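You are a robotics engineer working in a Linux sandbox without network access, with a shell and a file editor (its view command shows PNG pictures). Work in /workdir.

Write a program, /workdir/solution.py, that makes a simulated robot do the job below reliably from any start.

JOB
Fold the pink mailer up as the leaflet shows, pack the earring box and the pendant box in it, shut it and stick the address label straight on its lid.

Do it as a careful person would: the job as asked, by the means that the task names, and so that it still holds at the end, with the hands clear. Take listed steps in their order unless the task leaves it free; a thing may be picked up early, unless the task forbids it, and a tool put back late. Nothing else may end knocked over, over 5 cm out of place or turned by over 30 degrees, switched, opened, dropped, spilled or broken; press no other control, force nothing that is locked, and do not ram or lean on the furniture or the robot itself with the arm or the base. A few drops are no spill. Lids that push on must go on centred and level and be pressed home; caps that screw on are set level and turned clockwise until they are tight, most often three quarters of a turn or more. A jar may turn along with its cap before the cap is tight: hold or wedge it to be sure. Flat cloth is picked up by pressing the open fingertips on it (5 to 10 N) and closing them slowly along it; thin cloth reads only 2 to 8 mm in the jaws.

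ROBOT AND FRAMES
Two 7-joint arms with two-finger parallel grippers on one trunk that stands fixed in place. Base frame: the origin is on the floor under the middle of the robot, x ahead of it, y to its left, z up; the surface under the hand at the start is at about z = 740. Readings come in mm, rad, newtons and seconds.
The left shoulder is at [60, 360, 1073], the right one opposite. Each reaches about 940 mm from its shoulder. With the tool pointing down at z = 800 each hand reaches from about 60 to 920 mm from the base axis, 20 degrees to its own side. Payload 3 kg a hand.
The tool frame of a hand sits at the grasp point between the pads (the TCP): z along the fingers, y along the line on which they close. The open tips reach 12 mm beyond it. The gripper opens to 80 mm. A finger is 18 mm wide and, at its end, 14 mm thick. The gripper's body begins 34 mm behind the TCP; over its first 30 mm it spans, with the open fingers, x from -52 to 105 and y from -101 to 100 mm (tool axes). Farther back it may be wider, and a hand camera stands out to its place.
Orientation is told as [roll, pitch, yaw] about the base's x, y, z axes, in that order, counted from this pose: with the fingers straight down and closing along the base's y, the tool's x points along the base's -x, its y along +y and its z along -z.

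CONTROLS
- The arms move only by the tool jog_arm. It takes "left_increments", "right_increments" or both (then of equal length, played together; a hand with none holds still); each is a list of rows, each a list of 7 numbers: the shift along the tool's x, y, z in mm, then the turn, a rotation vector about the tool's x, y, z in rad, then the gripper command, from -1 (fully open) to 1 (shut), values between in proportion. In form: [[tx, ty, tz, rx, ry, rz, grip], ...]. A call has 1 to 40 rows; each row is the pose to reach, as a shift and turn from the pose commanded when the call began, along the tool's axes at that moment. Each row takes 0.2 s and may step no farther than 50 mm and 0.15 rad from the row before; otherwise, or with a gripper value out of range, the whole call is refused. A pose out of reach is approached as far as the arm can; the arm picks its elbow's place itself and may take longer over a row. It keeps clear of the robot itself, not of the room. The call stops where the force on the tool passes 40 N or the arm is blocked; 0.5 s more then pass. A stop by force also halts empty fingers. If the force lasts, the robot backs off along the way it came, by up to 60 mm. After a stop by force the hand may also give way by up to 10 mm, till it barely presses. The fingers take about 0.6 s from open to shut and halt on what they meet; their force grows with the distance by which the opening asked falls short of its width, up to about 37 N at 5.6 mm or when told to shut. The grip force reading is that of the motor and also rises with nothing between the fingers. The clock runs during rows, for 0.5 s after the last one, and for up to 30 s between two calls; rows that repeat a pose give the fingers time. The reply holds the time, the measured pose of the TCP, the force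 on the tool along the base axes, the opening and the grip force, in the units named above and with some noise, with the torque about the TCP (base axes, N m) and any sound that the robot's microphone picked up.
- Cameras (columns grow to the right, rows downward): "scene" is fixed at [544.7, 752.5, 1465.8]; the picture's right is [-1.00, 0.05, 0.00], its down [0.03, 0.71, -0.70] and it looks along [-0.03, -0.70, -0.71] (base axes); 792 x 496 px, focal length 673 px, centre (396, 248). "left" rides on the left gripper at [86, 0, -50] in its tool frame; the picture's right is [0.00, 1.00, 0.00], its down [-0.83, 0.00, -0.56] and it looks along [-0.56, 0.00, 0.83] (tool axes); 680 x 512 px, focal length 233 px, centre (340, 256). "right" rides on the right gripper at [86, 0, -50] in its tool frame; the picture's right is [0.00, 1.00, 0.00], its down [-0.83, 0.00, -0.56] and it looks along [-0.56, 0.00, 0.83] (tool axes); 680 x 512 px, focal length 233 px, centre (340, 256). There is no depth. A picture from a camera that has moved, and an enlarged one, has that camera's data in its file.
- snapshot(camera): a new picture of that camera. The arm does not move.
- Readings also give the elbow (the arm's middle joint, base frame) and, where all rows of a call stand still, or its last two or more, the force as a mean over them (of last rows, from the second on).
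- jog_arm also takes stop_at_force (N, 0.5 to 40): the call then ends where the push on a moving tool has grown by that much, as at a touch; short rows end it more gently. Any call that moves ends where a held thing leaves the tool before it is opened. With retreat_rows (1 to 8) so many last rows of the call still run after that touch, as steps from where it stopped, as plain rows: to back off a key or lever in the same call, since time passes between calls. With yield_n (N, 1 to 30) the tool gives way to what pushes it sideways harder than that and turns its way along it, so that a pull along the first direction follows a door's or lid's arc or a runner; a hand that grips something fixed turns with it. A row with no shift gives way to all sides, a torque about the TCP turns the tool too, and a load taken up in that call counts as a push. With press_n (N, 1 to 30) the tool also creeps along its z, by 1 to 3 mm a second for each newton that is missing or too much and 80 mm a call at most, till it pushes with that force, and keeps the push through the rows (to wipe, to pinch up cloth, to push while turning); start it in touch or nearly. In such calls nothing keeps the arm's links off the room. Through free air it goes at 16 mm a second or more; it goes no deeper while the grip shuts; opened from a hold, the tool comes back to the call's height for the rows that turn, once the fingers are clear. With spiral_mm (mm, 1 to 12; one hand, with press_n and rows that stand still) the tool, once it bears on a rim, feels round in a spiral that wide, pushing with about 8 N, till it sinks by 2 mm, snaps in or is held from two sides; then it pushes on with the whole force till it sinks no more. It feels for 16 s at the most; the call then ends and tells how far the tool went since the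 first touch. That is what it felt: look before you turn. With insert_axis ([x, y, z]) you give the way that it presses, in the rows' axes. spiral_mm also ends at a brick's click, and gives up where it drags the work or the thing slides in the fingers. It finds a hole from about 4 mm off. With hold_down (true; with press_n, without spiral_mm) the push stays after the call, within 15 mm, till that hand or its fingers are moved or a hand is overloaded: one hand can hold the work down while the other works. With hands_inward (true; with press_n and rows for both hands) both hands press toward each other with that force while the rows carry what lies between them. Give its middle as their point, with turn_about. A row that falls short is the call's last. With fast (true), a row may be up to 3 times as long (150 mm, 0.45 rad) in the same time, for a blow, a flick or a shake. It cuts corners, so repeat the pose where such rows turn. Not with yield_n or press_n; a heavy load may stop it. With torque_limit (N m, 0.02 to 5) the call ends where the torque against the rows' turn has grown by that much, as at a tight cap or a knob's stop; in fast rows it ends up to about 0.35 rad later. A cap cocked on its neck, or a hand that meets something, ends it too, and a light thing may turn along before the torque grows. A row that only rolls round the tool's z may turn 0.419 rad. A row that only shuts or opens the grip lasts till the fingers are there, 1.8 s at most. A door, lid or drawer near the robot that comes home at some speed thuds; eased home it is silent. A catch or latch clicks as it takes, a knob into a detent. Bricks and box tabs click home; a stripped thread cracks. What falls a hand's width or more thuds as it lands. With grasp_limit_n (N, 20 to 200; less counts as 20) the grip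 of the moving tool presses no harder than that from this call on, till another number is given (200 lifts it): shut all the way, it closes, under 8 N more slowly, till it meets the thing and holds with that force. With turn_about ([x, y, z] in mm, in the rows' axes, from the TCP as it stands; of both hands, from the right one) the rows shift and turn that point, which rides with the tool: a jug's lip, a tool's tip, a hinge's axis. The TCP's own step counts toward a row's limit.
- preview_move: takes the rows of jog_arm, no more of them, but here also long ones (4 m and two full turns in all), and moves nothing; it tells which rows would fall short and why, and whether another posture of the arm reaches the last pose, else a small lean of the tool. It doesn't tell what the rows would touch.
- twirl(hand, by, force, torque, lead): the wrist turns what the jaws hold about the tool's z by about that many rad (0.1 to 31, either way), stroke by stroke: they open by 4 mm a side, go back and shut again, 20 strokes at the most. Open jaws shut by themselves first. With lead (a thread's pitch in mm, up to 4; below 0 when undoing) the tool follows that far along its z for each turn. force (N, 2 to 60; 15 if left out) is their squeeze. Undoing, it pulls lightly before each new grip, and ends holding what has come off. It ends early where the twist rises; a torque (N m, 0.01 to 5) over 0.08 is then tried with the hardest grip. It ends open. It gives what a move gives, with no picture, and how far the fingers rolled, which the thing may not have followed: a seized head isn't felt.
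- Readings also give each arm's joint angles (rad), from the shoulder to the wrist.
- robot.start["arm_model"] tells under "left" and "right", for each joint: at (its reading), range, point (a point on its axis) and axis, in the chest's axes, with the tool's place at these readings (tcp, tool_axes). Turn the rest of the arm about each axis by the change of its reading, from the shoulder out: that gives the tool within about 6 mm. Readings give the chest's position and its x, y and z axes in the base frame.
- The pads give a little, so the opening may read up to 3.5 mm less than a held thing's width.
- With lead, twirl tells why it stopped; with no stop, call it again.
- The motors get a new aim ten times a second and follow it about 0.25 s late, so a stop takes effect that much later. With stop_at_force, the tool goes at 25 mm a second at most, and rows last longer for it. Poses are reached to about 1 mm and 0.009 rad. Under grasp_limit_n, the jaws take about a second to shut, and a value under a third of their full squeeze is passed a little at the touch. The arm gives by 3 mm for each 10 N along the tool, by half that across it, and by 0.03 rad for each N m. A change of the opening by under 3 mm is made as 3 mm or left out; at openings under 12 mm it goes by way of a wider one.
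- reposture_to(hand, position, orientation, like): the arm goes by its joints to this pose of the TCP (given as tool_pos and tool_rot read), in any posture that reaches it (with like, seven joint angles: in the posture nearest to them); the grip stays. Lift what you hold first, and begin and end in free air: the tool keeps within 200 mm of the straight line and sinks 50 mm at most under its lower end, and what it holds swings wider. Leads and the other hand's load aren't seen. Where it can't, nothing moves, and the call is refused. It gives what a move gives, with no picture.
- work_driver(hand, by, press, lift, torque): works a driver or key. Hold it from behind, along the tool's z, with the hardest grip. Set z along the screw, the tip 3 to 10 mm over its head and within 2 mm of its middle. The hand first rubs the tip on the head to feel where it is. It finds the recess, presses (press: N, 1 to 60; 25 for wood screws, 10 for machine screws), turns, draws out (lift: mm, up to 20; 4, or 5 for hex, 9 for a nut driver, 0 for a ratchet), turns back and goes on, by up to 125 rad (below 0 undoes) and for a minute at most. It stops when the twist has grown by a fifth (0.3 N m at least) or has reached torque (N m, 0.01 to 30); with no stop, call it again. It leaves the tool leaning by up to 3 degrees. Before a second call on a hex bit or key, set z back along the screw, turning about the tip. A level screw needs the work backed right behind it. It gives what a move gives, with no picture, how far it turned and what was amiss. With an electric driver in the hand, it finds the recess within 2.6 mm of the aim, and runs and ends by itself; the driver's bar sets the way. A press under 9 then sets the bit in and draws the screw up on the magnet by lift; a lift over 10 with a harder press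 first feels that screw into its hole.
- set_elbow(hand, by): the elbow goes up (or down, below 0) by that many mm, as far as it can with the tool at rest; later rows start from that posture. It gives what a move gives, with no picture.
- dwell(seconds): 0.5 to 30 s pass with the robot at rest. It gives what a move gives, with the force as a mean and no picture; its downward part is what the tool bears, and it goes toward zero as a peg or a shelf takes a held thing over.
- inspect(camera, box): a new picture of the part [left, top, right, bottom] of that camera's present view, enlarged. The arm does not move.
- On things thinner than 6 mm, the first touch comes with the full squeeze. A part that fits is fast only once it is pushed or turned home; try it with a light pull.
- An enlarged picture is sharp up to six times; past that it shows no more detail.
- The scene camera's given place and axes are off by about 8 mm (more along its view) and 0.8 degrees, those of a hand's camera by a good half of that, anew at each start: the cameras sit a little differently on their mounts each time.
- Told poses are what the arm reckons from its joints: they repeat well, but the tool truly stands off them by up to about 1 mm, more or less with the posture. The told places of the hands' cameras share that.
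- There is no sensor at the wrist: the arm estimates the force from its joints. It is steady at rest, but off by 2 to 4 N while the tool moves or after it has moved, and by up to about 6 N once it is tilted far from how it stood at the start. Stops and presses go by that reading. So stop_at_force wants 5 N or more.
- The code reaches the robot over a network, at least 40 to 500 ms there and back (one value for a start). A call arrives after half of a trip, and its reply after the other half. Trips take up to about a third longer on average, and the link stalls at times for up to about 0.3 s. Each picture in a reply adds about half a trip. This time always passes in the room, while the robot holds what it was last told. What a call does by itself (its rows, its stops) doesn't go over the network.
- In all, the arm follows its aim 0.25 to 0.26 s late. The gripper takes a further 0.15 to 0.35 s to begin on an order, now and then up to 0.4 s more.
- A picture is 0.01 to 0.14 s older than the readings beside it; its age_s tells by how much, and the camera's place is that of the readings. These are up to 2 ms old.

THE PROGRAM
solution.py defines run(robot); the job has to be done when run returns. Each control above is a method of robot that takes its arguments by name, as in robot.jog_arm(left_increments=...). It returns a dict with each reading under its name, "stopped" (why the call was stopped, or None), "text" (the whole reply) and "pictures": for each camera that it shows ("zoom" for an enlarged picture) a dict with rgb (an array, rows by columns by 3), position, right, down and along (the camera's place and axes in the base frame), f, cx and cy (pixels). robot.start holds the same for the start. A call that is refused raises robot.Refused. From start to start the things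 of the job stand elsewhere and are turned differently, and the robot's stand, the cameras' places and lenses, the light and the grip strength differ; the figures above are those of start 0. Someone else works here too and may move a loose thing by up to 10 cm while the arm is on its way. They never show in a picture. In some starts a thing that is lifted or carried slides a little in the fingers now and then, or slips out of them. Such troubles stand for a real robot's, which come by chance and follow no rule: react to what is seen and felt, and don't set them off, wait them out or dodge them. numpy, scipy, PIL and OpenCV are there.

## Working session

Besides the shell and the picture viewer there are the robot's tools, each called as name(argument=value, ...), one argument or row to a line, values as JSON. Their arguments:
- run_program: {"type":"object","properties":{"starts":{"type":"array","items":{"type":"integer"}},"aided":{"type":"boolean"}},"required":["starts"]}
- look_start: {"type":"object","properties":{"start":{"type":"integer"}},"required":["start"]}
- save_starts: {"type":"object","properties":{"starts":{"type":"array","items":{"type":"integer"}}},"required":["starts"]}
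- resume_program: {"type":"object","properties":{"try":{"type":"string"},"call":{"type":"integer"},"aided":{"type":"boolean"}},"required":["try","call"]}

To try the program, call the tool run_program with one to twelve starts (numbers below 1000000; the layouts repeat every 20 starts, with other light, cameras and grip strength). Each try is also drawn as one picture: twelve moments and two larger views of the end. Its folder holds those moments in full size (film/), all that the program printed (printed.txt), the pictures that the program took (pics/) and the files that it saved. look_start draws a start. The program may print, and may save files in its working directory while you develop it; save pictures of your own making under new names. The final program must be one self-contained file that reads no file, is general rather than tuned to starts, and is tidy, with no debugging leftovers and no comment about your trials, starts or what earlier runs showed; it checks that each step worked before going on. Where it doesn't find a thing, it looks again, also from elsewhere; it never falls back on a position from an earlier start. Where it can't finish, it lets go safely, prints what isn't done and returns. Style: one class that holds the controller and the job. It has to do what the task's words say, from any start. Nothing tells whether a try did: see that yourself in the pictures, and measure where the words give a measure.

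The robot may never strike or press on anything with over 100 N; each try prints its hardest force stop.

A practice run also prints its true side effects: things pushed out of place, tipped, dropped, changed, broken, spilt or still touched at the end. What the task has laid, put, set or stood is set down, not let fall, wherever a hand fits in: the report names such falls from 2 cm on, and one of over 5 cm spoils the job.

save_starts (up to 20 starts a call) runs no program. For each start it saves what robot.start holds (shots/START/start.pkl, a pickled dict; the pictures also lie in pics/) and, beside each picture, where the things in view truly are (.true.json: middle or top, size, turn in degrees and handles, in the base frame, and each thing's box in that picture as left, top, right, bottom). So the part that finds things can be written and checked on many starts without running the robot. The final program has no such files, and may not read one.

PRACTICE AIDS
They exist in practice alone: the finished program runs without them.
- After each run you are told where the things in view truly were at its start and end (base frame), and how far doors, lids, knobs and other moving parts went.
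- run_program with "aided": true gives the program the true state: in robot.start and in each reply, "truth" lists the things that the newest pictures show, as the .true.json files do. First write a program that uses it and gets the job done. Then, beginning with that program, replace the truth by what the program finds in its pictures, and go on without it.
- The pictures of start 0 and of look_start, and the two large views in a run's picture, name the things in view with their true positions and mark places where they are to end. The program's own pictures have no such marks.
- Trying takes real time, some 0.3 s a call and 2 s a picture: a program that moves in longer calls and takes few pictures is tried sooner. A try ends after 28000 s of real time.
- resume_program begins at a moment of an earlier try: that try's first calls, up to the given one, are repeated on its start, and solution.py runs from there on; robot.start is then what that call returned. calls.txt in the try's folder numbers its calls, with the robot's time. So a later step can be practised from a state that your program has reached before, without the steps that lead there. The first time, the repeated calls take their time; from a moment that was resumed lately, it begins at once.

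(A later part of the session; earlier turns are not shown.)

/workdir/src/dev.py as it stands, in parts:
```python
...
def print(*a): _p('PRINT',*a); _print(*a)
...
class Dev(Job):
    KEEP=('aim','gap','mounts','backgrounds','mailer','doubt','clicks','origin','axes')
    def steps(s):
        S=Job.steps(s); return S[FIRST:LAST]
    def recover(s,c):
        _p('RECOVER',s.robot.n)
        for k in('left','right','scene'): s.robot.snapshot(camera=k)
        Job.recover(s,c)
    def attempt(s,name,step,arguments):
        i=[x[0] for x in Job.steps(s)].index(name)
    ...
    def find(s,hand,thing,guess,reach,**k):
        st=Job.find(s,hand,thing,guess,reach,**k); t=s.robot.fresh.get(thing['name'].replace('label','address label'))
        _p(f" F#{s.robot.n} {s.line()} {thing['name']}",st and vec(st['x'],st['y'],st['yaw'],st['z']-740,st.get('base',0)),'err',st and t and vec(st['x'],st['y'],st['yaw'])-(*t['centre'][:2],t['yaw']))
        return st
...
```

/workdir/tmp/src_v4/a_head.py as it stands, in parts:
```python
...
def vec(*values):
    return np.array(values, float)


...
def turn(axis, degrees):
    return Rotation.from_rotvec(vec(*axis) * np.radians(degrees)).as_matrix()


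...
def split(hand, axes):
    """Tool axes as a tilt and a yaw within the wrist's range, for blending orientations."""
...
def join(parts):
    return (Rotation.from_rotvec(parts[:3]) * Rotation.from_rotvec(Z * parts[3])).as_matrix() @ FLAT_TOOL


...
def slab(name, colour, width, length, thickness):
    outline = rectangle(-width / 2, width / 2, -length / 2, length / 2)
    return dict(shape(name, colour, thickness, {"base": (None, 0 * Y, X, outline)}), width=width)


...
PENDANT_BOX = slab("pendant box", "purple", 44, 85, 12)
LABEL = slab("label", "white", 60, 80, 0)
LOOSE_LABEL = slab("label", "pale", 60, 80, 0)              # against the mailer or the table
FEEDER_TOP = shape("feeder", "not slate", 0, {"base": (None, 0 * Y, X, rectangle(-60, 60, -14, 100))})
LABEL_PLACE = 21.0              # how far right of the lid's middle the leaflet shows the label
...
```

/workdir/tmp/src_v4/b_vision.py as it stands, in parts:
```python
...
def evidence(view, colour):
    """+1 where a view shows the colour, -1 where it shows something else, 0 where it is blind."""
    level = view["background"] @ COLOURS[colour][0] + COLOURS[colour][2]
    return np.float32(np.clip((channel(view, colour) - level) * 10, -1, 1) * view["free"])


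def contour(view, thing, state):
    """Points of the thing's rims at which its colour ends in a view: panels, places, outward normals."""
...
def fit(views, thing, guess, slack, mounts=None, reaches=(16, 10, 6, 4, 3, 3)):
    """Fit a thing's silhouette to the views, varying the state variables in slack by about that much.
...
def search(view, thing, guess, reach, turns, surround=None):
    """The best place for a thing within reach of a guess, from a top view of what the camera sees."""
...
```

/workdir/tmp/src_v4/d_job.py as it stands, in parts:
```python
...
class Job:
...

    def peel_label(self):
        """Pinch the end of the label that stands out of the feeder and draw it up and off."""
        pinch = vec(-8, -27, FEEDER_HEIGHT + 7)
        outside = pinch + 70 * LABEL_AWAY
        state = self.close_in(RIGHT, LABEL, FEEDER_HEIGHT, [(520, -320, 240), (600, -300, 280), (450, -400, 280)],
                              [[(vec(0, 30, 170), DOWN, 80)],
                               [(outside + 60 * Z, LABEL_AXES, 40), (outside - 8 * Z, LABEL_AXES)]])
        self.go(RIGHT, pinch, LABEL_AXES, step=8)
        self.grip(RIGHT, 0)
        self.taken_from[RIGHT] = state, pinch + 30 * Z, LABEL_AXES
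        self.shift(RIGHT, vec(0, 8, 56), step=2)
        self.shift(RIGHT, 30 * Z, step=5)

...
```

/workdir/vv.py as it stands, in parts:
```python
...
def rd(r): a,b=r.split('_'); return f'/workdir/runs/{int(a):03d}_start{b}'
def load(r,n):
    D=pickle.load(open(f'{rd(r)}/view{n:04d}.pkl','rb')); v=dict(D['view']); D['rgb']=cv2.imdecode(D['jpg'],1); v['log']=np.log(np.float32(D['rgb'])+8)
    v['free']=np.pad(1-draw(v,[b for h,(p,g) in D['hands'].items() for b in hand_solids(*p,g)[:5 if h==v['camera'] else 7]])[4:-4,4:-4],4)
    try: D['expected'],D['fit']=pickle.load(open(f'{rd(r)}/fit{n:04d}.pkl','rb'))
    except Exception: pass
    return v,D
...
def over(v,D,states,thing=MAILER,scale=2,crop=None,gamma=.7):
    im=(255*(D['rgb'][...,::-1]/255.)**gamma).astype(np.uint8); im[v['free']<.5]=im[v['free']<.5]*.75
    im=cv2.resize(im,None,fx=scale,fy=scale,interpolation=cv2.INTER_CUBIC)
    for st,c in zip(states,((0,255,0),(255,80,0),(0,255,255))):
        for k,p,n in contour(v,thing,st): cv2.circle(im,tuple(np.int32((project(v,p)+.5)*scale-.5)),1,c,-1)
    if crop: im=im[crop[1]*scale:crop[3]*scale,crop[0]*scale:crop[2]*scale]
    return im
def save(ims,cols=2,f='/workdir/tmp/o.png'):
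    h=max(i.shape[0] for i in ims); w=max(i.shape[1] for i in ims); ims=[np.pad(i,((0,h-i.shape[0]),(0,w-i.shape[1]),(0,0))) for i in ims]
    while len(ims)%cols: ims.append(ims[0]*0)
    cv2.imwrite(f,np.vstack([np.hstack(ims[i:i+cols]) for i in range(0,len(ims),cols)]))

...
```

View /workdir/tmp/a.png

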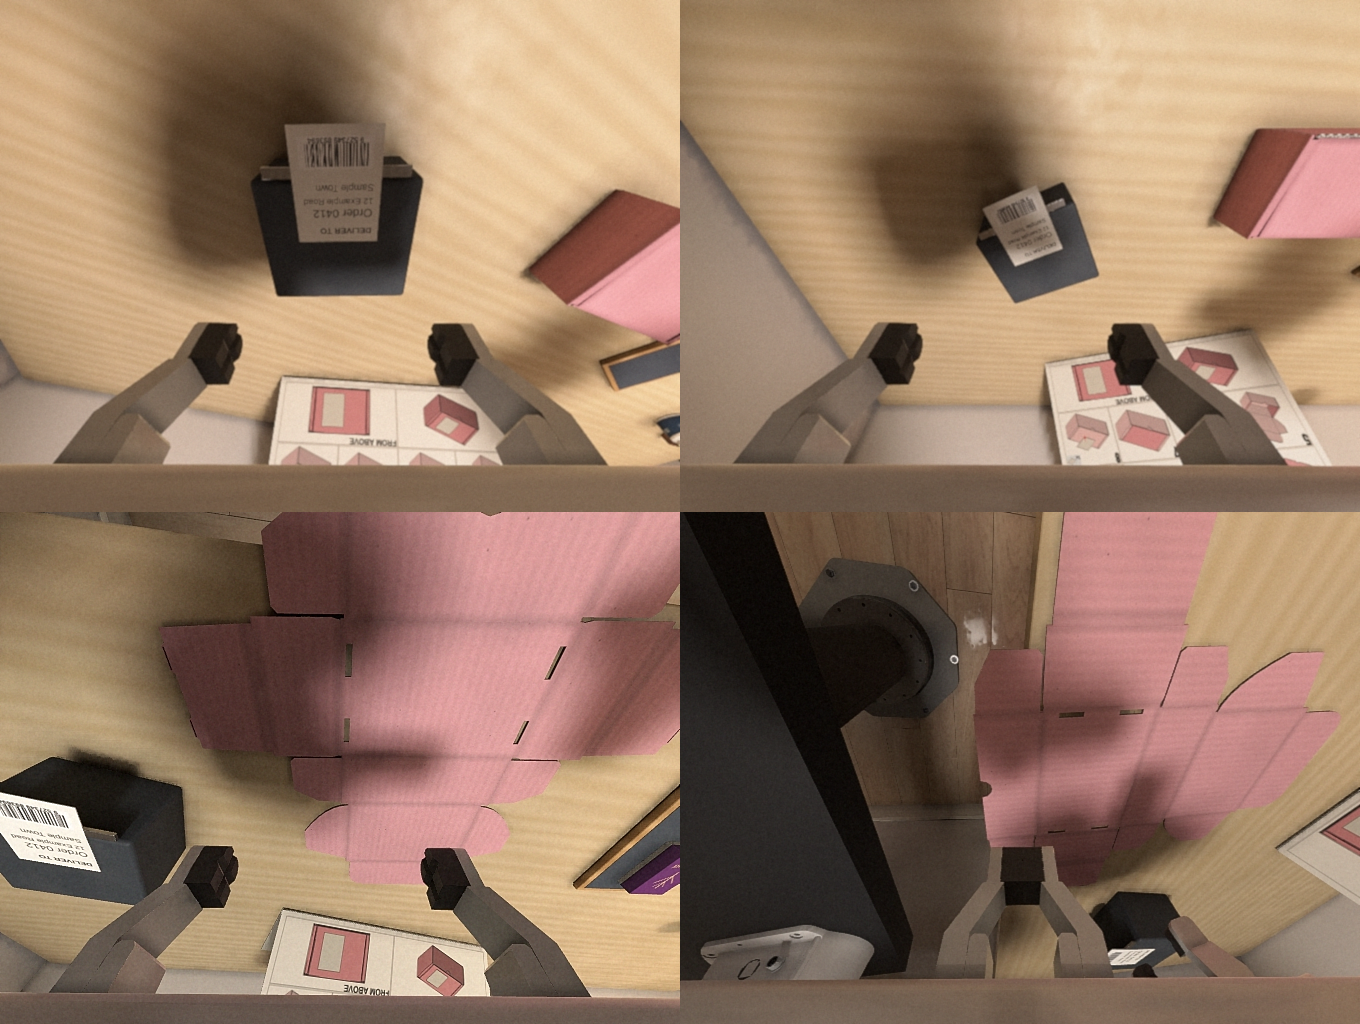

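```bash
cd /workdir && cat > /tmp/k.py <<'E'
from vv import *
v,D=load('86_252',462)
g=dict(x=557.5,y=-312.8,yaw=-66.5,z=815)
sl=dict(x=15,y=15,yaw=15)
st,_,sh=fit([v],LABEL,g,sl); print(st,sh)
s=search(v,LABEL,g,130,np.arange(-180,180,5),FEEDER_TOP); print(s)
st2,_,sh=fit([v],LABEL,s[1],sl); print(st2,sh)
print(v['background'])
print(len(contour(v,LABEL,g)))
ev=evidence(v,'white'); ev2=evidence(v,'not slate')
save([over(v,D,[g,st],LABEL,scale=3,crop=(230,100,450,320)),cv2.resize(np.repeat(np.uint8(127+127*ev2)[100:320,230:450,None],3,2),None,fx=3,fy=3)])
E
./k; sed -n '/=== 2/,/=== 3/p' runs/086_start336/log.txt | sed -e 's/  */ /g' -e 's/\[ /[/g' | cut -c1-170 | sed -n '24,60p' | grep -E 'L#|lift_edge'; echo;  sed -n '/=== 6/,/=== 7/p' runs/086_start336/log.txt | sed -e 's/  */ /g' -e 's/\[ /[/g' | cut -c1-170 | grep -E 'L#|lift_edge'; echo; grep -h feel_edge runs/08[46]_*/log.txt | sed -e 's/  */ /g' -e 's/\[ /[/g' | grep front_wall | cut -c50-140
```

```text
{'x': np.float64(557.6922969581819), 'y': np.float64(-312.7831701830888), 'yaw': np.float64(-65.6484036256314), 'z': 815} 0.4142857142857143
(1.6582436561584473, {'x': 554.5, 'y': -312.8, 'yaw': np.float64(-66.5), 'z': 815})
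{'x': np.float64(557.6908583562384), 'y': np.float64(-312.783857628128), 'yaw': np.float64(-65.64819056914254), 'z': 815} 0.4142857142857143
[5.5 5.3 5.1]
70
 L#82 recover:630,recover:1392 r sh0.96 (429.3,-1.9,-84.5)±0.2 err[-0.7 0.1 0.5] tilt0 fw*=0±1/? lfe*=-1±1/? rfe*=-3±1/?
 L#82 recover:630,recover:1392 r sh0.96 (429.3,-1.9,-84.5)±0.2 err[-0.7 0.1 0.5] tilt0 fw*=-0±1/? lfe*=-0±1/? rfe*=-3±1/?
 L#86 fold_front_wall:942 r sh0.86 (429.9,-1.6,-84.4)±0.2 err[-0.1 0.4 0.6] tilt0
 m#89 lift_edge:931,fold_front_wall:945 l[-63. -133.9 3.4] e[-0.7 0.8 -0.4] a0.2 F[0 -1 0] g0.0 oF[2 -8 20] q4:0.41 
 m#90 lift_edge:932,fold_front_wall:945 l[-63. -133.9 -10.1] e[-0.5 0.5 -0.9] a0.2 F[-1 -1 -1] g0.0 oF[3 -8 18] q4:0.44 
 m#91 feel_edge:922,lift_edge:934,fold_front_wall:945 l[-63. -126.9 -10.1] e[-0.6 0.4 -0.3] a0.2 F[0 -3 -1] g0.0 oF[3 -7 18] q4:0.45 
 m#92 feel_edge:922,lift_edge:934,fold_front_wall:945 l[-63. -125.5 -10.1] e[-0.5 -0. -0.3] a0.2 F[-3 -6 0] g0.0 oF[3 -6 20] q4:0.45 
 m#93 feel_edge:922,lift_edge:934,fold_front_wall:945 l[-63. -124.5 -10.1] e[-0.6 -0.5 -0.4] a0.3 F[-4 -6 -1] g0.0 oF[3 -6 20] q4:0.45 
 m#95 lift_edge:935,fold_front_wall:945 l[-63. -23.6 20.9] e[0.8 0.3 5.7] a0.6 F[0 -6 16] g0.0 oF[2 0 16] q4:0.53 
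 L#103 fold_front_wall:950 l sh0.96 (431.4,-0.2,-85.0)±0.2 err[-0.6 0.8 0. ] tilt0 fw*=86±0/87 lfe*=-13±0/-13 rfe*=-15±12/-13

 L#176 fold_back_ear:979 l sh0.91 (432.9,-2.3,-84.8)±0.1 err[-0.1 -0.3 0.2] tilt0
 m#179 lift_edge:931,fold_back_ear:984 l[-96. 83. 6.7] e[0.8 -0.4 0.8] a0.4 F[0 -2 0] g79.8 oF[3 -9 23] q4:0.75 
 m#180 lift_edge:932,fold_back_ear:984 l[-96. 83. 1.7] e[1.1 -0.6 0.8] a0.4 F[0 0 1] g79.8 oF[3 -9 23] q4:0.75 
 m#181 feel_edge:922,lift_edge:934,fold_back_ear:984 l[-86.8 83. 1.7] e[-2.8 1.1 0.5] a0.5 F[-6 1 0] g80.0 oF[3 -9 23] q4:0.77 
 m#182 lift_edge:935,fold_back_ear:984 l[-75.7 83. 36.5] e[0.7 -0.3 0.6] a0.3 F[0 -2 -1] g79.8 oF[3 -8 23] q4:0.76 
 L#193 fold_back_ear:995 l sh0.95 (433.5,-2.1,-85.0)±0.2 err[-0.5 -0.1 0. ] tilt0 lbe*=4±1/4
 L#217 recover:630,recover:1392 r sh0.89 (433.4,-1.5,-85.1)±0.2 err[-0.6 0.5 -0.1] tilt0 lbe*=3±1/4
 L#217 recover:630,recover:1392 r sh0.89 (433.4,-1.6,-85.1)±0.2 err[-0.6 0.4 -0.1] tilt0 lbe*=3±1/4
 L#221 fold_back_ear:979 l sh0.92 (433.4,-2.4,-85.0)±0.2 err[-0.6 -0.4 -0. ] tilt0
 m#224 lift_edge:931,fold_back_ear:984 l[-96. 83. 6.7] e[0.4 -0. 0.5] a0.2 F[-1 -2 1] g79.8 oF[0 -7 20] q4:0.74 
 m#225 lift_edge:932,fold_back_ear:984 l[-96. 83. 1.7] e[0.2 -0.4 0.1] a0.2 F[1 -1 1] g79.8 oF[0 -7 20] q4:0.75 
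 m#226 feel_edge:922,lift_edge:934,fold_back_ear:984 l[-86.8 83. 1.7] e[-2.9 0.2 -0.1] a0.3 F[-7 -1 -1] g80.0 oF[1 -7 21] q4:0.76 
 m#227 lift_edge:935,fold_back_ear:984 l[-75.8 83. 36.6] e[-0.3 0.1 0.6] a0.4 F[-2 0 -1] g80.0 oF[1 -7 21] q4:0.75 
 L#238 fold_back_ear:995 l sh0.96 (434.5,-1.8,-85.2)±0.2 err[-0.5 0.2 -0.2] tilt0 lbe*=88±0/88

:945 l[-63. -126.9 -10.1] e[0.1 -0.3 0.1] a0.3 F[-2 0 1] g0.0 oF[4 -8 20] q4:0.45 
:945 l[-63. -125.9 -10.1] e[-0.2 -0.7 -0.1] a0.3 F[-3 -2 1] g0.0 oF[3 -7 20] q4:0.45 
:945 l[-63. -126.9 -10.1] e[-0.2 -0.5 -0. ] a0.1 F[-3 -3 -1] g0.0 oF[3 -5 19] q4:0.46 
:945 l[-63. -126.9 -10.1] e[0. -0.1 -0.2] a0.2 F[0 -1 -1] g0.0 oF[3 -5 22] q4:0.46 
:945 l[-63. -125.9 -10.1] e[-0. -0.8 -0.1] a0.2 F[-2 -3 -1] g0.0 oF[3 -5 21] q4:0.46 
:945 l[-63. -126.9 -10.1] e[-0.2 -0.6 0.9] a0.2 F[-1 2 0] g0.0 oF[1 -5 20] q4:0.45 
:945 l[-63. -126.9 -10.1] e[0.1 -0.3 0.5] a0.1 F[0 -1 3] g0.0 oF[0 -5 17] q4:0.46 
:945 l[-63. -125.9 -10.1] e[-0.2 -0.8 0.5] a0.1 F[0 -2 3] g0.0 oF[0 -5 18] q4:0.46 
:945 l[-63. -126.9 -10.1] e[-0.1 -0.8 0.1] a0.2 F[-1 -2 0] g0.0 oF[4 -4 16] q4:0.46 
:945 l[-63. -126.9 -10.1] e[-0.1 -0.5 0.2] a0.2 F[0 -1 -1] g0.0 oF[4 -6 19] q4:0.45 
:945 l[-63. -126.9 -10.1] e[0.4 -0.4 -0. ] a0.2 F[-1 -2 0] g0.0 oF[1 -8 20] q4:0.46 
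:945 l[-63. -125.9 -10.1] e[0.1 -0.8 0.2] a0.2 F[-2 -2 0] g0.0 oF[1 -8 19] q4:0.46 
:945 l[-63. -126.9 -10.1] e[0.5 -0.1 0.5] a0.2 F[0 -1 1] g0.0 oF[1 -5 20] q4:0.46 
:945 l[-63. -125.9 -10.1] e[0.2 -0.6 0.6] a0.1 F[1 -2 1] g0.0 oF[1 -5 19] q4:0.46 
:945 l[-63. -126.9 -10.1] e[0.1 -0.3 0.4] a0.3 F[-1 -1 1] g0.0 oF[3 -5 17] q4:0.45 
:945 l[-63. -125.9 -10.1] e[-0. -0.4 0.1] a0.3 F[-1 -2 3] g0.0 oF[3 -4 17] q4:0.46 
:945 l[-63. -126.9 -10.1] e[0. -0.8 0.4] a0.3 F[0 0 -1] g0.0 oF[3 -8 18] q4:0.46 
:945 l[-63. -126.9 -10.1] e[-0.6 0.4 -0.3] a0.2 F[0 -3 -1] g0.0 oF[3 -7 18] q4:0.45 
:945 l[-63. -125.5 -10.1] e[-0.5 -0. -0.3] a0.2 F[-3 -6 0] g0.0 oF[3 -6 20] q4:0.45 
:945 l[-63. -124.5 -10.1] e[-0.6 -0.5 -0.4] a0.3 F[-4 -6 -1] g0.0 oF[3 -6 20] q4:0.45 
:945 l[-63. -126.9 -10.1] e[0.1 0.1 0.5] a0.2 F[1 1 1] g0.0 oF[1 -5 19] q4:0.46 
:945 l[-63. -125.8 -10.1] e[-0.5 -0.4 0.7] a0.2 F[0 -1 0] g0.0 oF[1 -5 18] q4:0.46 
```

View /workdir/tmp/o.png

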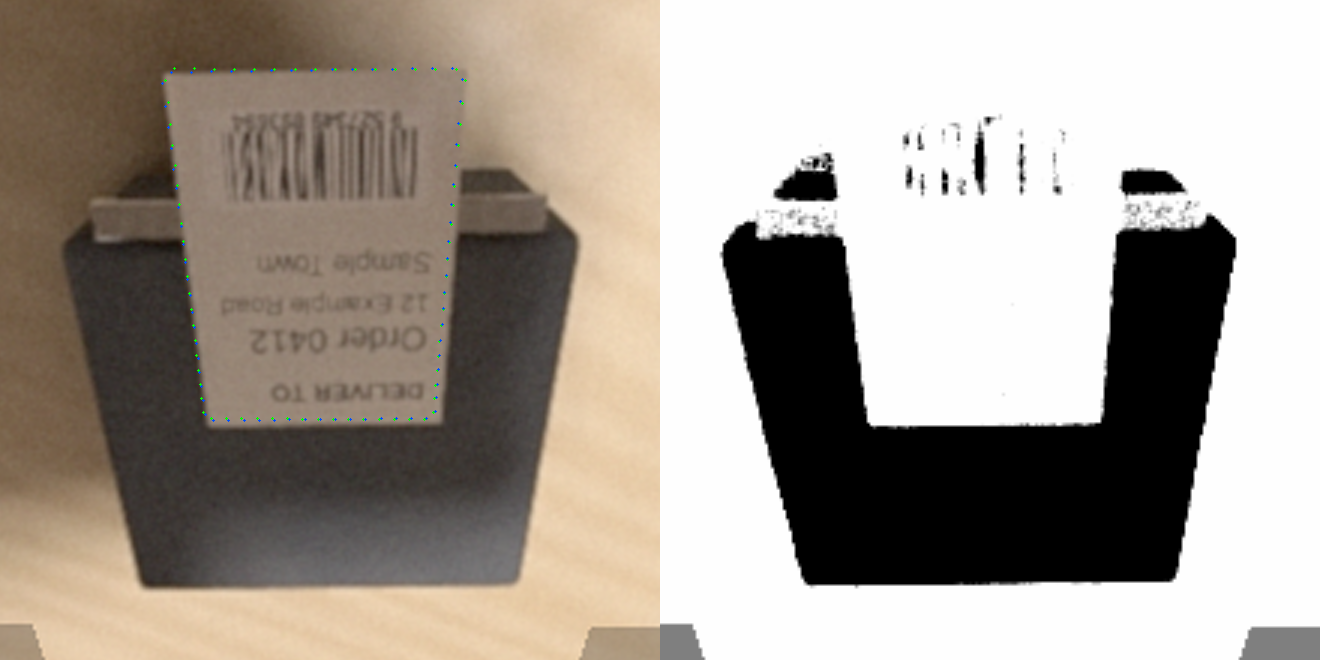

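```bash
cd /workdir && cat > /tmp/k.py <<'E'
from vv import *
import re,os
for r in '84_3 84_5 84_6 84_7 86_210 86_231 86_252 86_273 86_294 86_315 86_336 86_357'.split():
    out=[]
    L=[l for l in open(rd(r)+'/log.txt') if ' F#' in l and 'peel_label' in l][:3]
    t=None
    for l in L:
        n=int(re.search(r'F#(\d+)',l)[1]); v,D=load(r,n); t=D['truth'].get('address label') or t
        g=dict(x=t['centre'][0]+2,y=t['centre'][1]-1,yaw=t['yaw']+1,z=815)
        a,_,sa=fit([v],LABEL,g,dict(x=15,y=15,yaw=15)); b,_,sb=fit([v],LABEL,g,dict(x=15,y=15,yaw=15,z=4))
        e=lambda s:vec(s['x'],s['y'])-t['centre'][:2]
        out.append(f"{sa:.2f}{e(a)} {sb:.2f}{e(b)} z{b['z']-815:+.1f}")
    print(r,' | '.join(out).replace('  ',' ').replace('[ ','['),open(rd(r)+'/log.txt').read().split("'right': array(")[-1].split(')')[0].replace(' ',''))
E
./k
```

```text
84_3 0.90[0.6 -0.9] 0.90[-1. -0.2] z+4.2 | 0.47[0.5 -0.8] 0.90[-0.2 -0.3] z+3.0 | 0.79[-2.2 0.2] 1.00[-4.4 -0.3] z+2.0 [4.6,-3.1,1.5,-0.1,-0.,0.6]
84_5 1.00[1.3 0.2] 1.00[0.2 0.3] z+2.2 | 0.87[0.7 0.3] 0.87[0.3 0.4] z+1.9 | 1.00[-0.4 0.9] 1.00[-2.3 0.6] z+1.8 [-1.7,-0.,-5.5,0.2,0.4,-0.4]
84_6 0.77[1.5 -1.4] 0.80[0.2 -1. ] z+3.1 | 0.63[0.6 -1.3] 0.89[0.3 -0.9] z+2.5 | 0.67[-0.9 -0.2] 1.00[-3.4 -0.1] z+2.4 [1.5,-1.,6.8,0.4,-0.1,0.1]
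84_7 0.83[2.4 1. ] 0.90[-0.3 1.2] z+4.1 | 0.50[0.9 1.1] 0.86[0.5 1.5] z+2.8 | 1.00[-2.3 2.3] 1.00[-3.9 2.5] z+1.5 [-1.3,0.2,0.7,0.1,-0.1,-0.3]
86_210 0.64[2. -0.9] 0.80[-0.9 -0.6] z+5.2 | 0.50[1.6 -1.1] 0.77[-0.2 -0.1] z+3.1 | 0.50[-0.4 1.4] 1.00[-3.8 3. ] z+3.7 [-3.4,-3.8,-0.1,0.5,-0.,-0.2]
86_231 0.91[-0.6 0.7] 1.00[-1.9 0.8] z+5.1 | 0.50[1.5 0.2] 0.83[-0.4 0.4] z+3.2 | 0.51[-1.4 0.7] 0.97[-4.9 0.8] z+3.4 [-1.7,3.6,3.7,0.3,0.2,-0.4]
86_252 0.53[-1.3 0.4] 0.96[-3.2 -0.1] z+6.5 | 0.41[-0.3 -0.8] 0.84[-1. -0.2] z+3.8 | 0.54[0.8 -0. ] 0.86[-0.8 0.6] z+4.9 [2.9,4.5,1.,0.2,-0.1,-0.2]
86_273 0.91[0.1 0.7] 0.91[-0.7 1.3] z+4.1 | 0.47[0.2 0.5] 0.91[-0.4 0.8] z+3.4 | 0.79[-1.7 1.1] 0.97[-4.6 0.6] z+2.9 [-4.6,3.2,-3.7,0.6,0.1,-0.5]
86_294 0.97[0.7 -0.9] 0.96[-0. -0.9] z+1.9 | 0.73[1.2 -1.3] 0.81[-0.1 -0.9] z+2.0 | 0.77[1.2 -0.4] 1.00[-1.2 0.8] z+2.4 [3.4,2.2,-1.2,0.5,-0.3,0.2]
86_315 0.99[-0.1 -0.6] 0.97[-1.9 -0.4] z+5.1 | 0.50[1.3 -1. ] 0.73[-0.6 0.1] z+3.3 | 0.53[-0.7 1.7] 1.00[-3.4 3.2] z+3.0 [-1.,-1.4,0.3,-0.2,0.2,0.]
86_336 0.99[0.6 -0.2] 0.99[-0.3 -0.4] z+2.3 | 0.73[1.1 -0.7] 0.77[-0. -0.2] z+1.9 | 0.97[0.3 0.3] 1.00[-1.9 1.5] z+2.2 [3.9,-1.5,0.1,-0.1,0.2,-0.7]
86_357 0.76[1.2 -0.3] 0.90[-1.4 0. ] z+3.9 | 0.67[1.5 -0.3] 0.81[-0.3 0. ] z+2.7 | 0.89[-1.3 0.9] 1.00[-3.7 1.4] z+2.5 [-3.7,-4.5,-4.3,0.2,0.2,-0.2]
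```

```bash
cd /workdir && cat > /tmp/k.py <<'E'
from vv import *
import re,os
V=[]
for r in '84_3 84_5 84_6 84_7 86_210 86_231 86_252 86_273 86_294 86_315 86_336 86_357'.split():
    L=[l for l in open(rd(r)+'/log.txt') if ' F#' in l and 'peel_label' in l][:3]; t=None
    for i,l in enumerate(L):
        n=int(re.search(r'F#(\d+)',l)[1]); v,D=load(r,n); t=D['truth'].get('address label') or t; V.append((i if r!='86_252' else i%2,v,t))
np.set_printoptions(precision=2)
for k,z in ((0,815),(.5,815),(.75,815),(1,815),(0,816),(.5,816),(.75,816)):
    T=slab("label","white",60+2*k,80+2*k,0); R=[]
    for i,v,t in V:
        a,_,sa=fit([v],T,dict(x=t['centre'][0]+2,y=t['centre'][1]-1,yaw=t['yaw']+1,z=z),dict(x=15,y=15,yaw=15))
        e=(vec(a['x'],a['y'],0)-(*t['centre'][:2],0))@turn(Z,t['yaw']); R.append((i,sa,e[0],e[1]))
    R=np.array(R); print(k,z,*[f"min{R[R[:,0]==i,1].min():.2f} {R[R[:,0]==i,2:].mean(0)}±{R[R[:,0]==i,2:].std(0)}" for i in range(3)])
print(t)
E
./k
```

```text
0 815 min0.53 [0.24 0.73]±[0.71 0.93] min0.41 [0.44 0.91]±[0.58 0.7 ] min0.50 [-1.07 -0.73]±[0.81 0.88]
0.5 815 min0.80 [0.03 0.79]±[0.55 0.59] min0.73 [-0.06  0.9 ]±[0.62 0.4 ] min0.77 [-0.55 -0.2 ]±[0.88 0.88]
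0.75 815 min0.80 [0.   0.86]±[0.56 0.52] min0.73 [-0.21  0.91]±[0.59 0.39] min0.84 [-0.42  0.06]±[0.86 0.89]
1 815 min0.80 [-0.09  0.92]±[0.59 0.59] min0.53 [-0.45  0.9 ]±[0.58 0.5 ] min0.93 [-0.26  0.31]±[0.82 0.88]
0 816 min0.76 [0.07 0.36]±[0.71 0.81] min0.60 [0.23 0.56]±[0.57 0.5 ] min0.71 [-1.25 -1.76]±[0.87 0.86]
0.5 816 min0.80 [-0.03  0.45]±[0.57 0.5 ] min0.73 [-0.16  0.55]±[0.58 0.39] min0.96 [-0.93 -1.23]±[0.84 0.87]
0.75 816 min0.80 [-0.09  0.5 ]±[0.54 0.52] min0.54 [-0.39  0.55]±[0.57 0.52] min0.90 [-0.75 -0.98]±[0.81 0.86]
{'name': 'address label', 'centre': [530.0, -325.0, 815.0], 'size': [60.0, 80.0, 0.0], 'yaw': -87.0, 'tilt': 0, 'foot_top_z': [814.0, 816.0]}
```

```bash
cd /workdir && sed -i 's/^LABEL = slab("label", "white", 60, 80, 0)/LABEL = slab("label", "white", 61, 81, 0)                   # blur widens it against the dark feeder/' src/a_head.py && for r in 86_252 86_315 84_3 84_5; do echo $r; ./lv $r '(squeeze_wall|roll_wall).*lock_right_wall|STOP' 330 | sed -e 's/,lock_right_wall:[0-9]*//' -e 's/(the readings.*//' -e 's/; the comm.*//' -e 's/ oF.*q[0-9]:[0-9.]*//' | tail -n +3 | cut -c1-130; done
```

```text
86_252
 m#277 roll_wall:1021 r[76.2 -5. 31.4] e[0.2 0.1 1.4] a0.1 F[3 1 5] g21.0 
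 m#278 squeeze_wall:1045 r[76. -5. 28.] e[0.2 0.3 2.6] a0.3 F[2 1 6] g21.6 
 m#279 squeeze_wall:1046 r[78.7 -5. 27. ] e[0.4 0.1 2.7] a0.3 F[3 1 5] g17.3 
 m#280 squeeze_wall:1047 r[79. -5. 24.] e[-0.2 0.1 4.8] a0.7 F[2 -3 13] g17.9 
 m#281 press:757,squeeze_wall:1048 r[79. -5. 15.] e[-1.2 0.7 9.2] a0.7 F[5 -5 24] g18.9 
 m#282 squeeze_wall:1049 r[79. -5. 15.] e[-0.7 0.7 9.1] a0.8 F[6 -4 24] g17.0 
 m#284 squeeze_wall:1051 r[79. -5. 15.] e[0.9 1.3 8.9] a1.0 F[1 -1 -2] g26.2 
 m#285 press:757,squeeze_wall:1052 r[79. -5. 10.] e[-0.4 1.1 9.7] a0.8 F[7 -2 25] g26.2 
 m#287 squeeze_wall:1045 r[76. -5. 28.] e[1.7 -0.4 -1.6] a0.5 F[4 -2 -5] g20.2 
 STOP 288 jog_arm stopped in row 4 (right hand): the held thing left the tool
 m#289 squeeze_wall:1046 r[78.7 -5. 27. ] e[1. 0. -0.8] a0.6 F[3 -1 -3] g14.6 
 m#290 squeeze_wall:1047 r[79. -5. 24.] e[0.7 0. 0. ] a0.3 F[3 1 -2] g13.9 
 m#291 press:757,squeeze_wall:1048 r[79. -5. 14.5] e[-0.1 0. 5.2] a0.2 F[4 -1 12] g14.2 
 m#292 squeeze_wall:1049 r[79. -5. 14.5] e[0.4 0.1 5.2] a0.7 F[9 -1 15] g12.6 
 STOP 294 jog_arm stopped in row 1 (right hand): the force on the tool passed its limit at 40 N 
 m#295 squeeze_wall:1051 r[79. -5. 14.5] e[-0.1 0.4 3.9] a0.5 F[-3 -2 7] g26.2 
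 STOP 296 jog_arm stopped in row 4 (right hand): the force on the tool passed its limit at 40 N 
 STOP 297 jog_arm stopped in row 2 (right hand): the force on the tool passed its limit at 40 N 
 STOP 298 jog_arm stopped in row 4 (right hand): the force on the tool passed its limit at 40 N 
 m#298 press:757,squeeze_wall:1052 r[76.8 -4.5 18.3] e[0. 0. 0.] a0.0 F[0 -1 2] g26.2 stopped in row 4 (right hand): the force on 
 m#300 squeeze_wall:1045 r[76. -5. 28.] e[0.9 0.2 -0.2] a0.4 F[0 -1 -2] g19.8 
 m#301 squeeze_wall:1046 r[78.7 -5. 27. ] e[0.8 -0.2 0.2] a0.4 F[-1 1 -2] g14.1 
 m#302 squeeze_wall:1047 r[79. -5. 24.] e[0.3 -0.2 2.2] a0.4 F[1 -1 5] g13.8 
 m#303 press:757,squeeze_wall:1048 r[79. -5. 14.] e[0.4 0.2 5.8] a0.4 F[0 -2 12] g14.1 
 m#304 squeeze_wall:1049 r[79. -5. 14.] e[0.7 0.3 5.8] a0.6 F[2 -3 13] g13.0 
 m#306 squeeze_wall:1051 r[79. -5. 14.] e[1.9 0.6 5.6] a0.9 F[0 -1 0] g26.4 
 m#307 press:757,squeeze_wall:1052 r[79. -5. 9.] e[-0.7 1. 8.8] a0.6 F[1 -1 22] g26.4 heard: click, click
 m#308 squeeze_wall:1054 r[79. -5. 17.] e[0.7 0.7 0.8] a0.3 F[-1 1 5] g26.4 
 m#309 squeeze_wall:1054 r[79. -5. 150.] e[1. 0.7 -0.6] a0.2 F[-1 1 -2] g26.4 
86_315
 STOP 277 jog_arm stopped in row 9 (right hand): the held thing left the tool
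 m#278 roll_wall:1021 r[76.2 -5. 31.4] e[-0.3 0.5 2.8] a0.4 F[3 1 7] g20.1 
 m#279 squeeze_wall:1045 r[76. -5. 28.] e[-0.8 1.1 4.1] a0.3 F[3 1 10] g20.7 
 m#280 squeeze_wall:1046 r[78.7 -5. 27. ] e[-0.9 1. 4. ] a0.1 F[-2 1 9] g17.0 
 m#281 squeeze_wall:1047 r[79. -5. 24.] e[-1.8 1.2 6.3] a0.8 F[1 -1 15] g17.5 
 m#282 press:757,squeeze_wall:1048 r[79. -5. 15.] e[-2.2 1.5 13. ] a0.7 F[4 -3 31] g18.0 
 m#283 squeeze_wall:1049 r[79. -5. 15.] e[1.2 1.7 12.2] a0.5 F[14 -2 31] g9.7 
 m#285 squeeze_wall:1051 r[79. -5. 15.] e[1.8 1.9 11.4] a0.7 F[0 0 0] g26.4 
 m#286 press:757,squeeze_wall:1052 r[79. -5. 10.] e[-1.6 1.1 7.7] a0.6 F[5 -2 21] g26.4 heard: click, click
 STOP 287 jog_arm stopped in row 2 (right hand): the force on the tool passed its limit at 40 N 
 m#288 squeeze_wall:1054 r[79. -5. 18.] e[0.6 0.6 0.1] a0.3 F[-1 1 0] g26.4 
 m#289 squeeze_wall:1054 r[79. -5. 150.] e[0.4 0.4 -0.4] a0.3 F[-1 2 0] g26.4 
84_3
 m#278 roll_wall:1021 r[76.2 -5. 31.4] e[-0.2 0.5 3. ] a0.4 F[5 0 8] g18.3 
 m#279 squeeze_wall:1045 r[76. -5. 28.] e[-0.3 0.5 6.4] a0.3 F[9 -1 19] g18.3 
 m#280 squeeze_wall:1046 r[78.7 -5. 27. ] e[-2.2 0.5 6.1] a0.4 F[-2 4 13] g18.3 
 m#281 squeeze_wall:1047 r[79. -5. 24.] e[-2.7 0.4 7.8] a0.4 F[1 1 19] g19.1 
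 m#282 press:757,squeeze_wall:1048 r[79. -5. 15.] e[-3.7 0.8 11.9] a0.8 F[0 0 30] g20.3 
 m#283 squeeze_wall:1049 r[79. -5. 15.] e[-3.8 0.8 11.9] a0.7 F[1 -1 32] g20.3 
 m#285 squeeze_wall:1051 r[79. -5. 15.] e[-2.8 1. 12.2] a1.7 F[-1 -1 2] g26.1 
 m#287 press:757,squeeze_wall:1052 r[79. -5. 10.] e[-1. 0.4 7.8] a0.6 F[3 -3 20] g25.7 
 m#289 squeeze_wall:1045 r[76. -5. 28.] e[0.4 0.1 -0.8] a0.3 F[2 2 -1] g20.7 
 m#291 squeeze_wall:1046 r[78.7 -5. 27. ] e[0.5 0.1 -0.8] a0.3 F[0 1 0] g14.0 
 m#292 squeeze_wall:1047 r[79. -5. 24.] e[-0.1 -0. 0.8] a0.1 F[1 0 4] g13.7 
 m#293 press:757,squeeze_wall:1048 r[79. -5. 14.5] e[-0.3 0.4 5.2] a0.2 F[4 0 14] g14.0 
 m#294 squeeze_wall:1049 r[79. -5. 14.5] e[0.2 0.3 5.2] a0.3 F[7 -1 18] g12.5 
 m#296 squeeze_wall:1051 r[79. -5. 14.5] e[1.9 0.2 5.1] a0.5 F[1 1 1] g26.1 
 m#297 press:757,squeeze_wall:1052 r[79. -5. 9.5] e[-1. -0.1 8.1] a0.5 F[4 -1 22] g26.1 heard: click, click
 m#298 squeeze_wall:1054 r[79. -5. 17.5] e[-0.1 -0.3 0.5] a0.1 F[0 0 2] g26.1 
 m#299 squeeze_wall:1054 r[79. -5. 150.] e[0.6 -0.3 0.3] a0.2 F[-2 1 2] g26.1 
84_5
 m#278 roll_wall:1021 r[76.2 -5. 31.4] e[1.1 -0.8 -0.1] a0.3 F[0 0 0] g20.8 
 m#280 squeeze_wall:1045 r[76. -5. 28.] e[0.2 -0.4 1.2] a0.3 F[1 -2 0] g20.8 
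 m#281 squeeze_wall:1046 r[78.7 -5. 27. ] e[0.2 0.3 1.1] a0.3 F[0 -2 1] g15.6 
 m#282 squeeze_wall:1047 r[79. -5. 24.] e[-0.2 0.6 2. ] a0.2 F[1 -1 6] g16.6 
 m#283 press:757,squeeze_wall:1048 r[79. -5. 15.] e[-0.9 0.6 4.6] a0.6 F[0 -1 11] g17.2 
 m#284 squeeze_wall:1049 r[79. -5. 15.] e[-0.3 0.5 4.4] a0.7 F[3 -3 10] g15.1 
 m#286 squeeze_wall:1051 r[79. -5. 15.] e[0.3 0.5 4.8] a0.6 F[-3 1 -1] g26.0 
 m#287 press:757,squeeze_wall:1052 r[79. -5. 10.] e[-1.2 0.6 9.6] a0.7 F[4 -1 22] g26.0 
 m#289 squeeze_wall:1045 r[76. -5. 28.] e[0.2 0.3 -1.2] a0.2 F[2 -1 -6] g20.8 
 m#290 squeeze_wall:1046 r[78.7 -5. 27. ] e[0.1 0.3 -0.1] a0.3 F[3 0 -1] g14.3 
 m#291 squeeze_wall:1047 r[79. -5. 24.] e[-0. 0.4 -0.1] a0.1 F[3 0 -1] g14.3 
 m#292 press:757,squeeze_wall:1048 r[79. -5. 14.5] e[-0.1 1.1 5.1] a0.3 F[2 0 11] g15.1 
 m#293 squeeze_wall:1049 r[79. -5. 14.5] e[0.3 1.3 5.1] a0.5 F[5 -1 13] g14.0 
 m#295 squeeze_wall:1051 r[79. -5. 14.5] e[-1.5 0.7 3.6] a0.3 F[1 0 5] g25.5 
 m#296 press:757,squeeze_wall:1052 r[79. -5. 9.5] e[-2. 0.9 8.5] a0.7 F[6 -2 17] g25.5 
 m#298 squeeze_wall:1045 r[76. -5. 28.] e[-0.5 1.5 6.6] a0.5 F[3 -1 -7] g21.3 
 m#300 squeeze_wall:1046 r[78.7 -5. 27. ] e[-0.3 -0.1 0.2] a0.5 F[-2 -1 -4] g14.3 
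 m#301 squeeze_wall:1047 r[79. -5. 24.] e[-0.4 -0.1 1.2] a0.1 F[1 0 -2] g13.8 
 m#302 press:757,squeeze_wall:1048 r[79. -5. 14.] e[-0.9 0.1 5.7] a0.1 F[2 0 14] g13.8 
 m#303 squeeze_wall:1049 r[79. -5. 14.] e[-0.6 0.1 5.7] a0.3 F[5 -2 15] g13.0 
 m#305 squeeze_wall:1051 r[79. -5. 14.] e[0.1 0.3 5.8] a0.5 F[1 0 -1] g26.3 
 m#306 press:757,squeeze_wall:1052 r[79. -5. 9.] e[-1.3 0.7 10.9] a0.8 F[7 -3 24] g26.3 
 m#308 squeeze_wall:1045 r[76. -5. 28.] e[0.2 0.3 1.2] a0.1 F[-1 -1 -3] g20.3 
 m#309 squeeze_wall:1046 r[78.7 -5. 27. ] e[-0.8 -0.2 0.4] a0.3 F[-1 0 -2] g15.3 
 m#310 squeeze_wall:1047 r[79. -5. 24.] e[-0.5 -0.1 1.1] a0.1 F[0 -1 -2] g15.3 
 m#311 press:757,squeeze_wall:1048 r[79. -5. 13.5] e[-1.2 0.8 6.4] a0.6 F[3 -1 13] g15.3 
 m#312 squeeze_wall:1049 r[79. -5. 13.5] e[-0.2 0.6 5.8] a0.5 F[4 0 12] g9.4 
 m#314 squeeze_wall:1051 r[79. -5. 13.5] e[-1.2 0.5 4.5] a0.4 F[-1 0 7] g26.5 heard: click, click
 m#315 press:757,squeeze_wall:1052 r[79. -5. 8.5] e[-1.8 0.7 9. ] a0.7 F[2 -2 18] g26.5 
 m#316 squeeze_wall:1054 r[79. -5. 16.5] e[-0.2 0.5 1.4] a0.2 F[0 -1 1] g26.5 
 m#317 squeeze_wall:1054 r[79. -5. 150.] e[-0.2 0.6 0.6] a0.2 F[-1 -1 -1] g26.5 
```

```bash
cd /workdir && for r in 84_3 84_5 84_6 84_7 86_210 86_231 86_252 86_273 86_294 86_315 86_336 86_357; do for w in left right; do echo -n "$r $w: "; ./lv $r "squeeze_wall:10(48|49|51|52),lock_${w}" 300 | python3 -c "
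import sys,re
o=''
for l in sys.stdin:
    if not l.startswith(' m#'): continue
    n=re.search(r'squeeze_wall:10(\d\d)',l)[1]; e=re.search(r' e\[(.*?)\]',l)[1].split(); g=re.search(r' g([\d.]+)',l)[1]
    o+={'48':' | z%s g%s'%(e[2],g),'49':'>%s'%g,'51':'','52':' z%s'%e[2]}[n]+('*' if 'click' in l else '')
print(o)"; done; done
```

```text
84_3 left:  | z8. g18.3>9.4* z7.7
84_3 right:  | z11.9 g20.3>20.3 z7.8 | z5.2 g14.0>12.5 z8.1*
84_5 left:  | z8.6 g18.5>16.1 z7.5*
84_5 right:  | z4.6 g17.2>15.1 z9.6 | z5.1 g15.1>14.0 z8.5 | z5.7 g13.8>13.0 z10.9 | z6.4 g15.3>9.4* z9.
84_6 left:  | z8.3 g18.8>13.0 z7.7*
84_6 right:  | z10.1 g19.6>18.8 z7.8 | z4.5 g15.4*>9.4 z7.9
84_7 left:  | z4.4 g15.8>13.8 z9.9 | z5.2 g16.2>9.2 z8.5*
84_7 right:  | z12.3 g18.0>11.2* z7.5
86_210 left:  | z4.8 g14.4>12.2 z7.9*
86_210 right:  | z9.3 g17.1>9.5* z7.8
86_231 left:  | z4.7 g16.5>9.4 z7.5*
86_231 right:  | z8.6 g18.1>9.2* z8.
86_252 left:  | z7.4 g17.8>9.3 z7.4*
86_252 right:  | z9.2 g18.9>17.0 z9.7 | z5.2 g14.2>12.6 z0. | z5.8 g14.1>13.0 z8.8*
86_273 left:  | z4.9 g14.3>12.2 z8.*
86_273 right:  | z5.4 g16.7>9.2* z7.7
86_294 left:  | z5.3 g15.8>14.4 z10.5 | z5.9 g15.8>9.4 z9.2*
86_294 right:  | z3.8 g15.1*>9.4 z8.
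86_315 left:  | z10.6 g17.7>9.4 z7.7*
86_315 right:  | z13. g18.0>9.7 z7.7*
86_336 left:  | z3. g15.4>9.5 z6.9
86_336 right:  | z11.4 g18.6>9.3* z8.
86_357 left:  | z6.2 g16.7>9.3* z8.4
86_357 right:  | z7.4 g17.1>9.3 z7.8*
```

```bash
cd /workdir && ls runs/086_start252 | grep -v -E '^(view|fit)' ; for r in 84_3 84_5 84_6 84_7 86_210 86_231 86_252 86_273 86_294 86_315 86_336 86_357; do echo -n "$r: "; ./lv $r 'L#.*(draw_near|survey)' | grep -oE '\([-0-9.,]+\)' | tr '\n' ' ';  ./lv $r 'F#.*close_in:881,pick' | grep -oE 'box \[[-0-9.]+ [-0-9.]+' | tr '\n' ' '; echo; done; sed -n 262,312p src/d_job.py
```

```text
calls.txt
film
film.png
log.txt
pics
printed.txt
solution.py
states.pkl
track.pkl
84_3: (492.8,-17.4,-84.5) (434.9,-1.1,-85.1) (428.5,-3.5,-84.3) box [610. 354.5 box [503.8 321. 
84_5: (474.7,-27.6,-89.1) (432.2,-2.1,-84.4) (428.0,-2.8,-83.5) box [595.6 279.3 box [485.8 298.6 
84_6: (486.6,4.0,-65.2) (431.7,-1.9,-85.0) (426.1,-2.7,-83.2) box [593.6 353.5 box [491.5 307.5 
84_7: (491.3,-14.4,-66.8) (452.5,-1.2,-81.2) (428.4,-3.8,-84.2) box [613.9 299.5 box [502.7 297.6 
86_210: (487.9,-14.1,-85.2) (438.6,-0.4,-85.6) (429.1,-3.4,-83.8) box [613.9 329.2 box [506.4 305.1 
86_231: (509.7,27.0,-108.8) (430.2,-5.1,-80.8) (425.6,-5.4,-82.9) box [561.6 342. box [454.5 313.2 
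86_252: (472.7,-27.8,-68.9) (423.5,-1.3,-85.8) (423.3,-3.8,-82.9) box [635.6 306.8 box [534.8 352.6 
86_273: (505.6,15.1,-95.6) (435.1,-2.7,-79.0) (425.5,-4.7,-82.9) box [633.9 329.1 box [525.4 349.2 
86_294: (511.5,-32.9,-104.0) (431.8,-2.6,-82.3) (426.9,-4.8,-82.9) box [603.9 325.7 box [495.3 351.5 
86_315: (509.8,-29.9,-99.9) (433.4,-2.5,-80.4) (426.5,-4.7,-82.7) box [593.1 308.4 box [483. 324.7 
86_336: (473.2,-6.5,-65.1) (429.2,-2.7,-84.2) box [598.9 337.8 box [488.6 329.2 
86_357: (479.4,-6.9,-92.4) (435.1,-5.3,-81.5) (427.4,-4.2,-82.5) box [610.5 323.4 box [499.3 317.9 
        guess = {**self.mailer, **expected}
        slack = {key: 3 for key in MAILER["panels"] if key in guess}
        slack.update(dict.fromkeys(expected, 12), x=15, y=15, yaw=6)
        state, doubt, share = fit(views, MAILER, guess, slack)
        if share < 0.6:
            guess = search(views[-1], MAILER, guess, 130, np.arange(-45, 46, 3))[1]
            state, doubt, share = max((state, doubt, share), fit(views, MAILER, guess, slack), key=lambda f: f[2])
        state.update(expected)
        for key in expected:
            state[key] = scan(views, MAILER, state, key, range(*HINGE_RANGES.get(key, (0, 125)), 3))
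        return fit(views, MAILER, state, slack, reaches=(5, 4, 3, 3))

    def look(self, hand, expected=None):
        """Find the mailer anew, from farther up if need be, and work in its frame."""
        for _ in range(3):
            state, doubt, share = self.measure([self.view(hand)], expected or {})
            if share > 0.5 and max(doubt["x"], doubt["y"], doubt["yaw"] * 2) < 1.5:
                self.mailer = state
                self.work_on(state)
                return
            self.shift(hand, 40 * Z)
        raise Trouble("the mailer is not seen as expected")

    def angle(self, crease):
        return self.mailer.get(crease, 0)

    def require(self, crease, least):
        if self.angle(crease) < least:
            raise Trouble(f"the {crease} stands at {self.angle(crease):.0f} degrees")

    def survey(self):
        """Find the flat mailer and, from several views of it, the hand cameras' mounting errors."""
        for side in HAND:
            self.park(side)
        self.work_at(0, 0, FACING)
        views, guess = [], None
        for side, hand in HAND.items():
            views.append(self.view(hand))
            self.go(hand, (side * 70, 450, 250), DOWN, step=45)
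            views.append(self.view(hand))
            if guess is None:
                ahead = dict(x=550, y=0, z=TABLE + 1.5, yaw=FACING)
                guess = search(views[-1], MAILER, ahead, 250, np.arange(-180, 180, 4))[1]
            for u, v, yaw in ((130, 560, 90), (-40, 520, -55)):
                self.go(hand, (side * u, v, 230), turn(Z, side * yaw) @ DOWN, step=45)
                views.append(self.view(hand))
            self.park(side)
        slack = dict(x=20, y=20, yaw=8)
        guess = fit(views[1:2], MAILER, guess, slack)[0]
        self.mailer, _, share = fit(views, MAILER, guess, slack, self.mounts)
        if share < 0.6:
```

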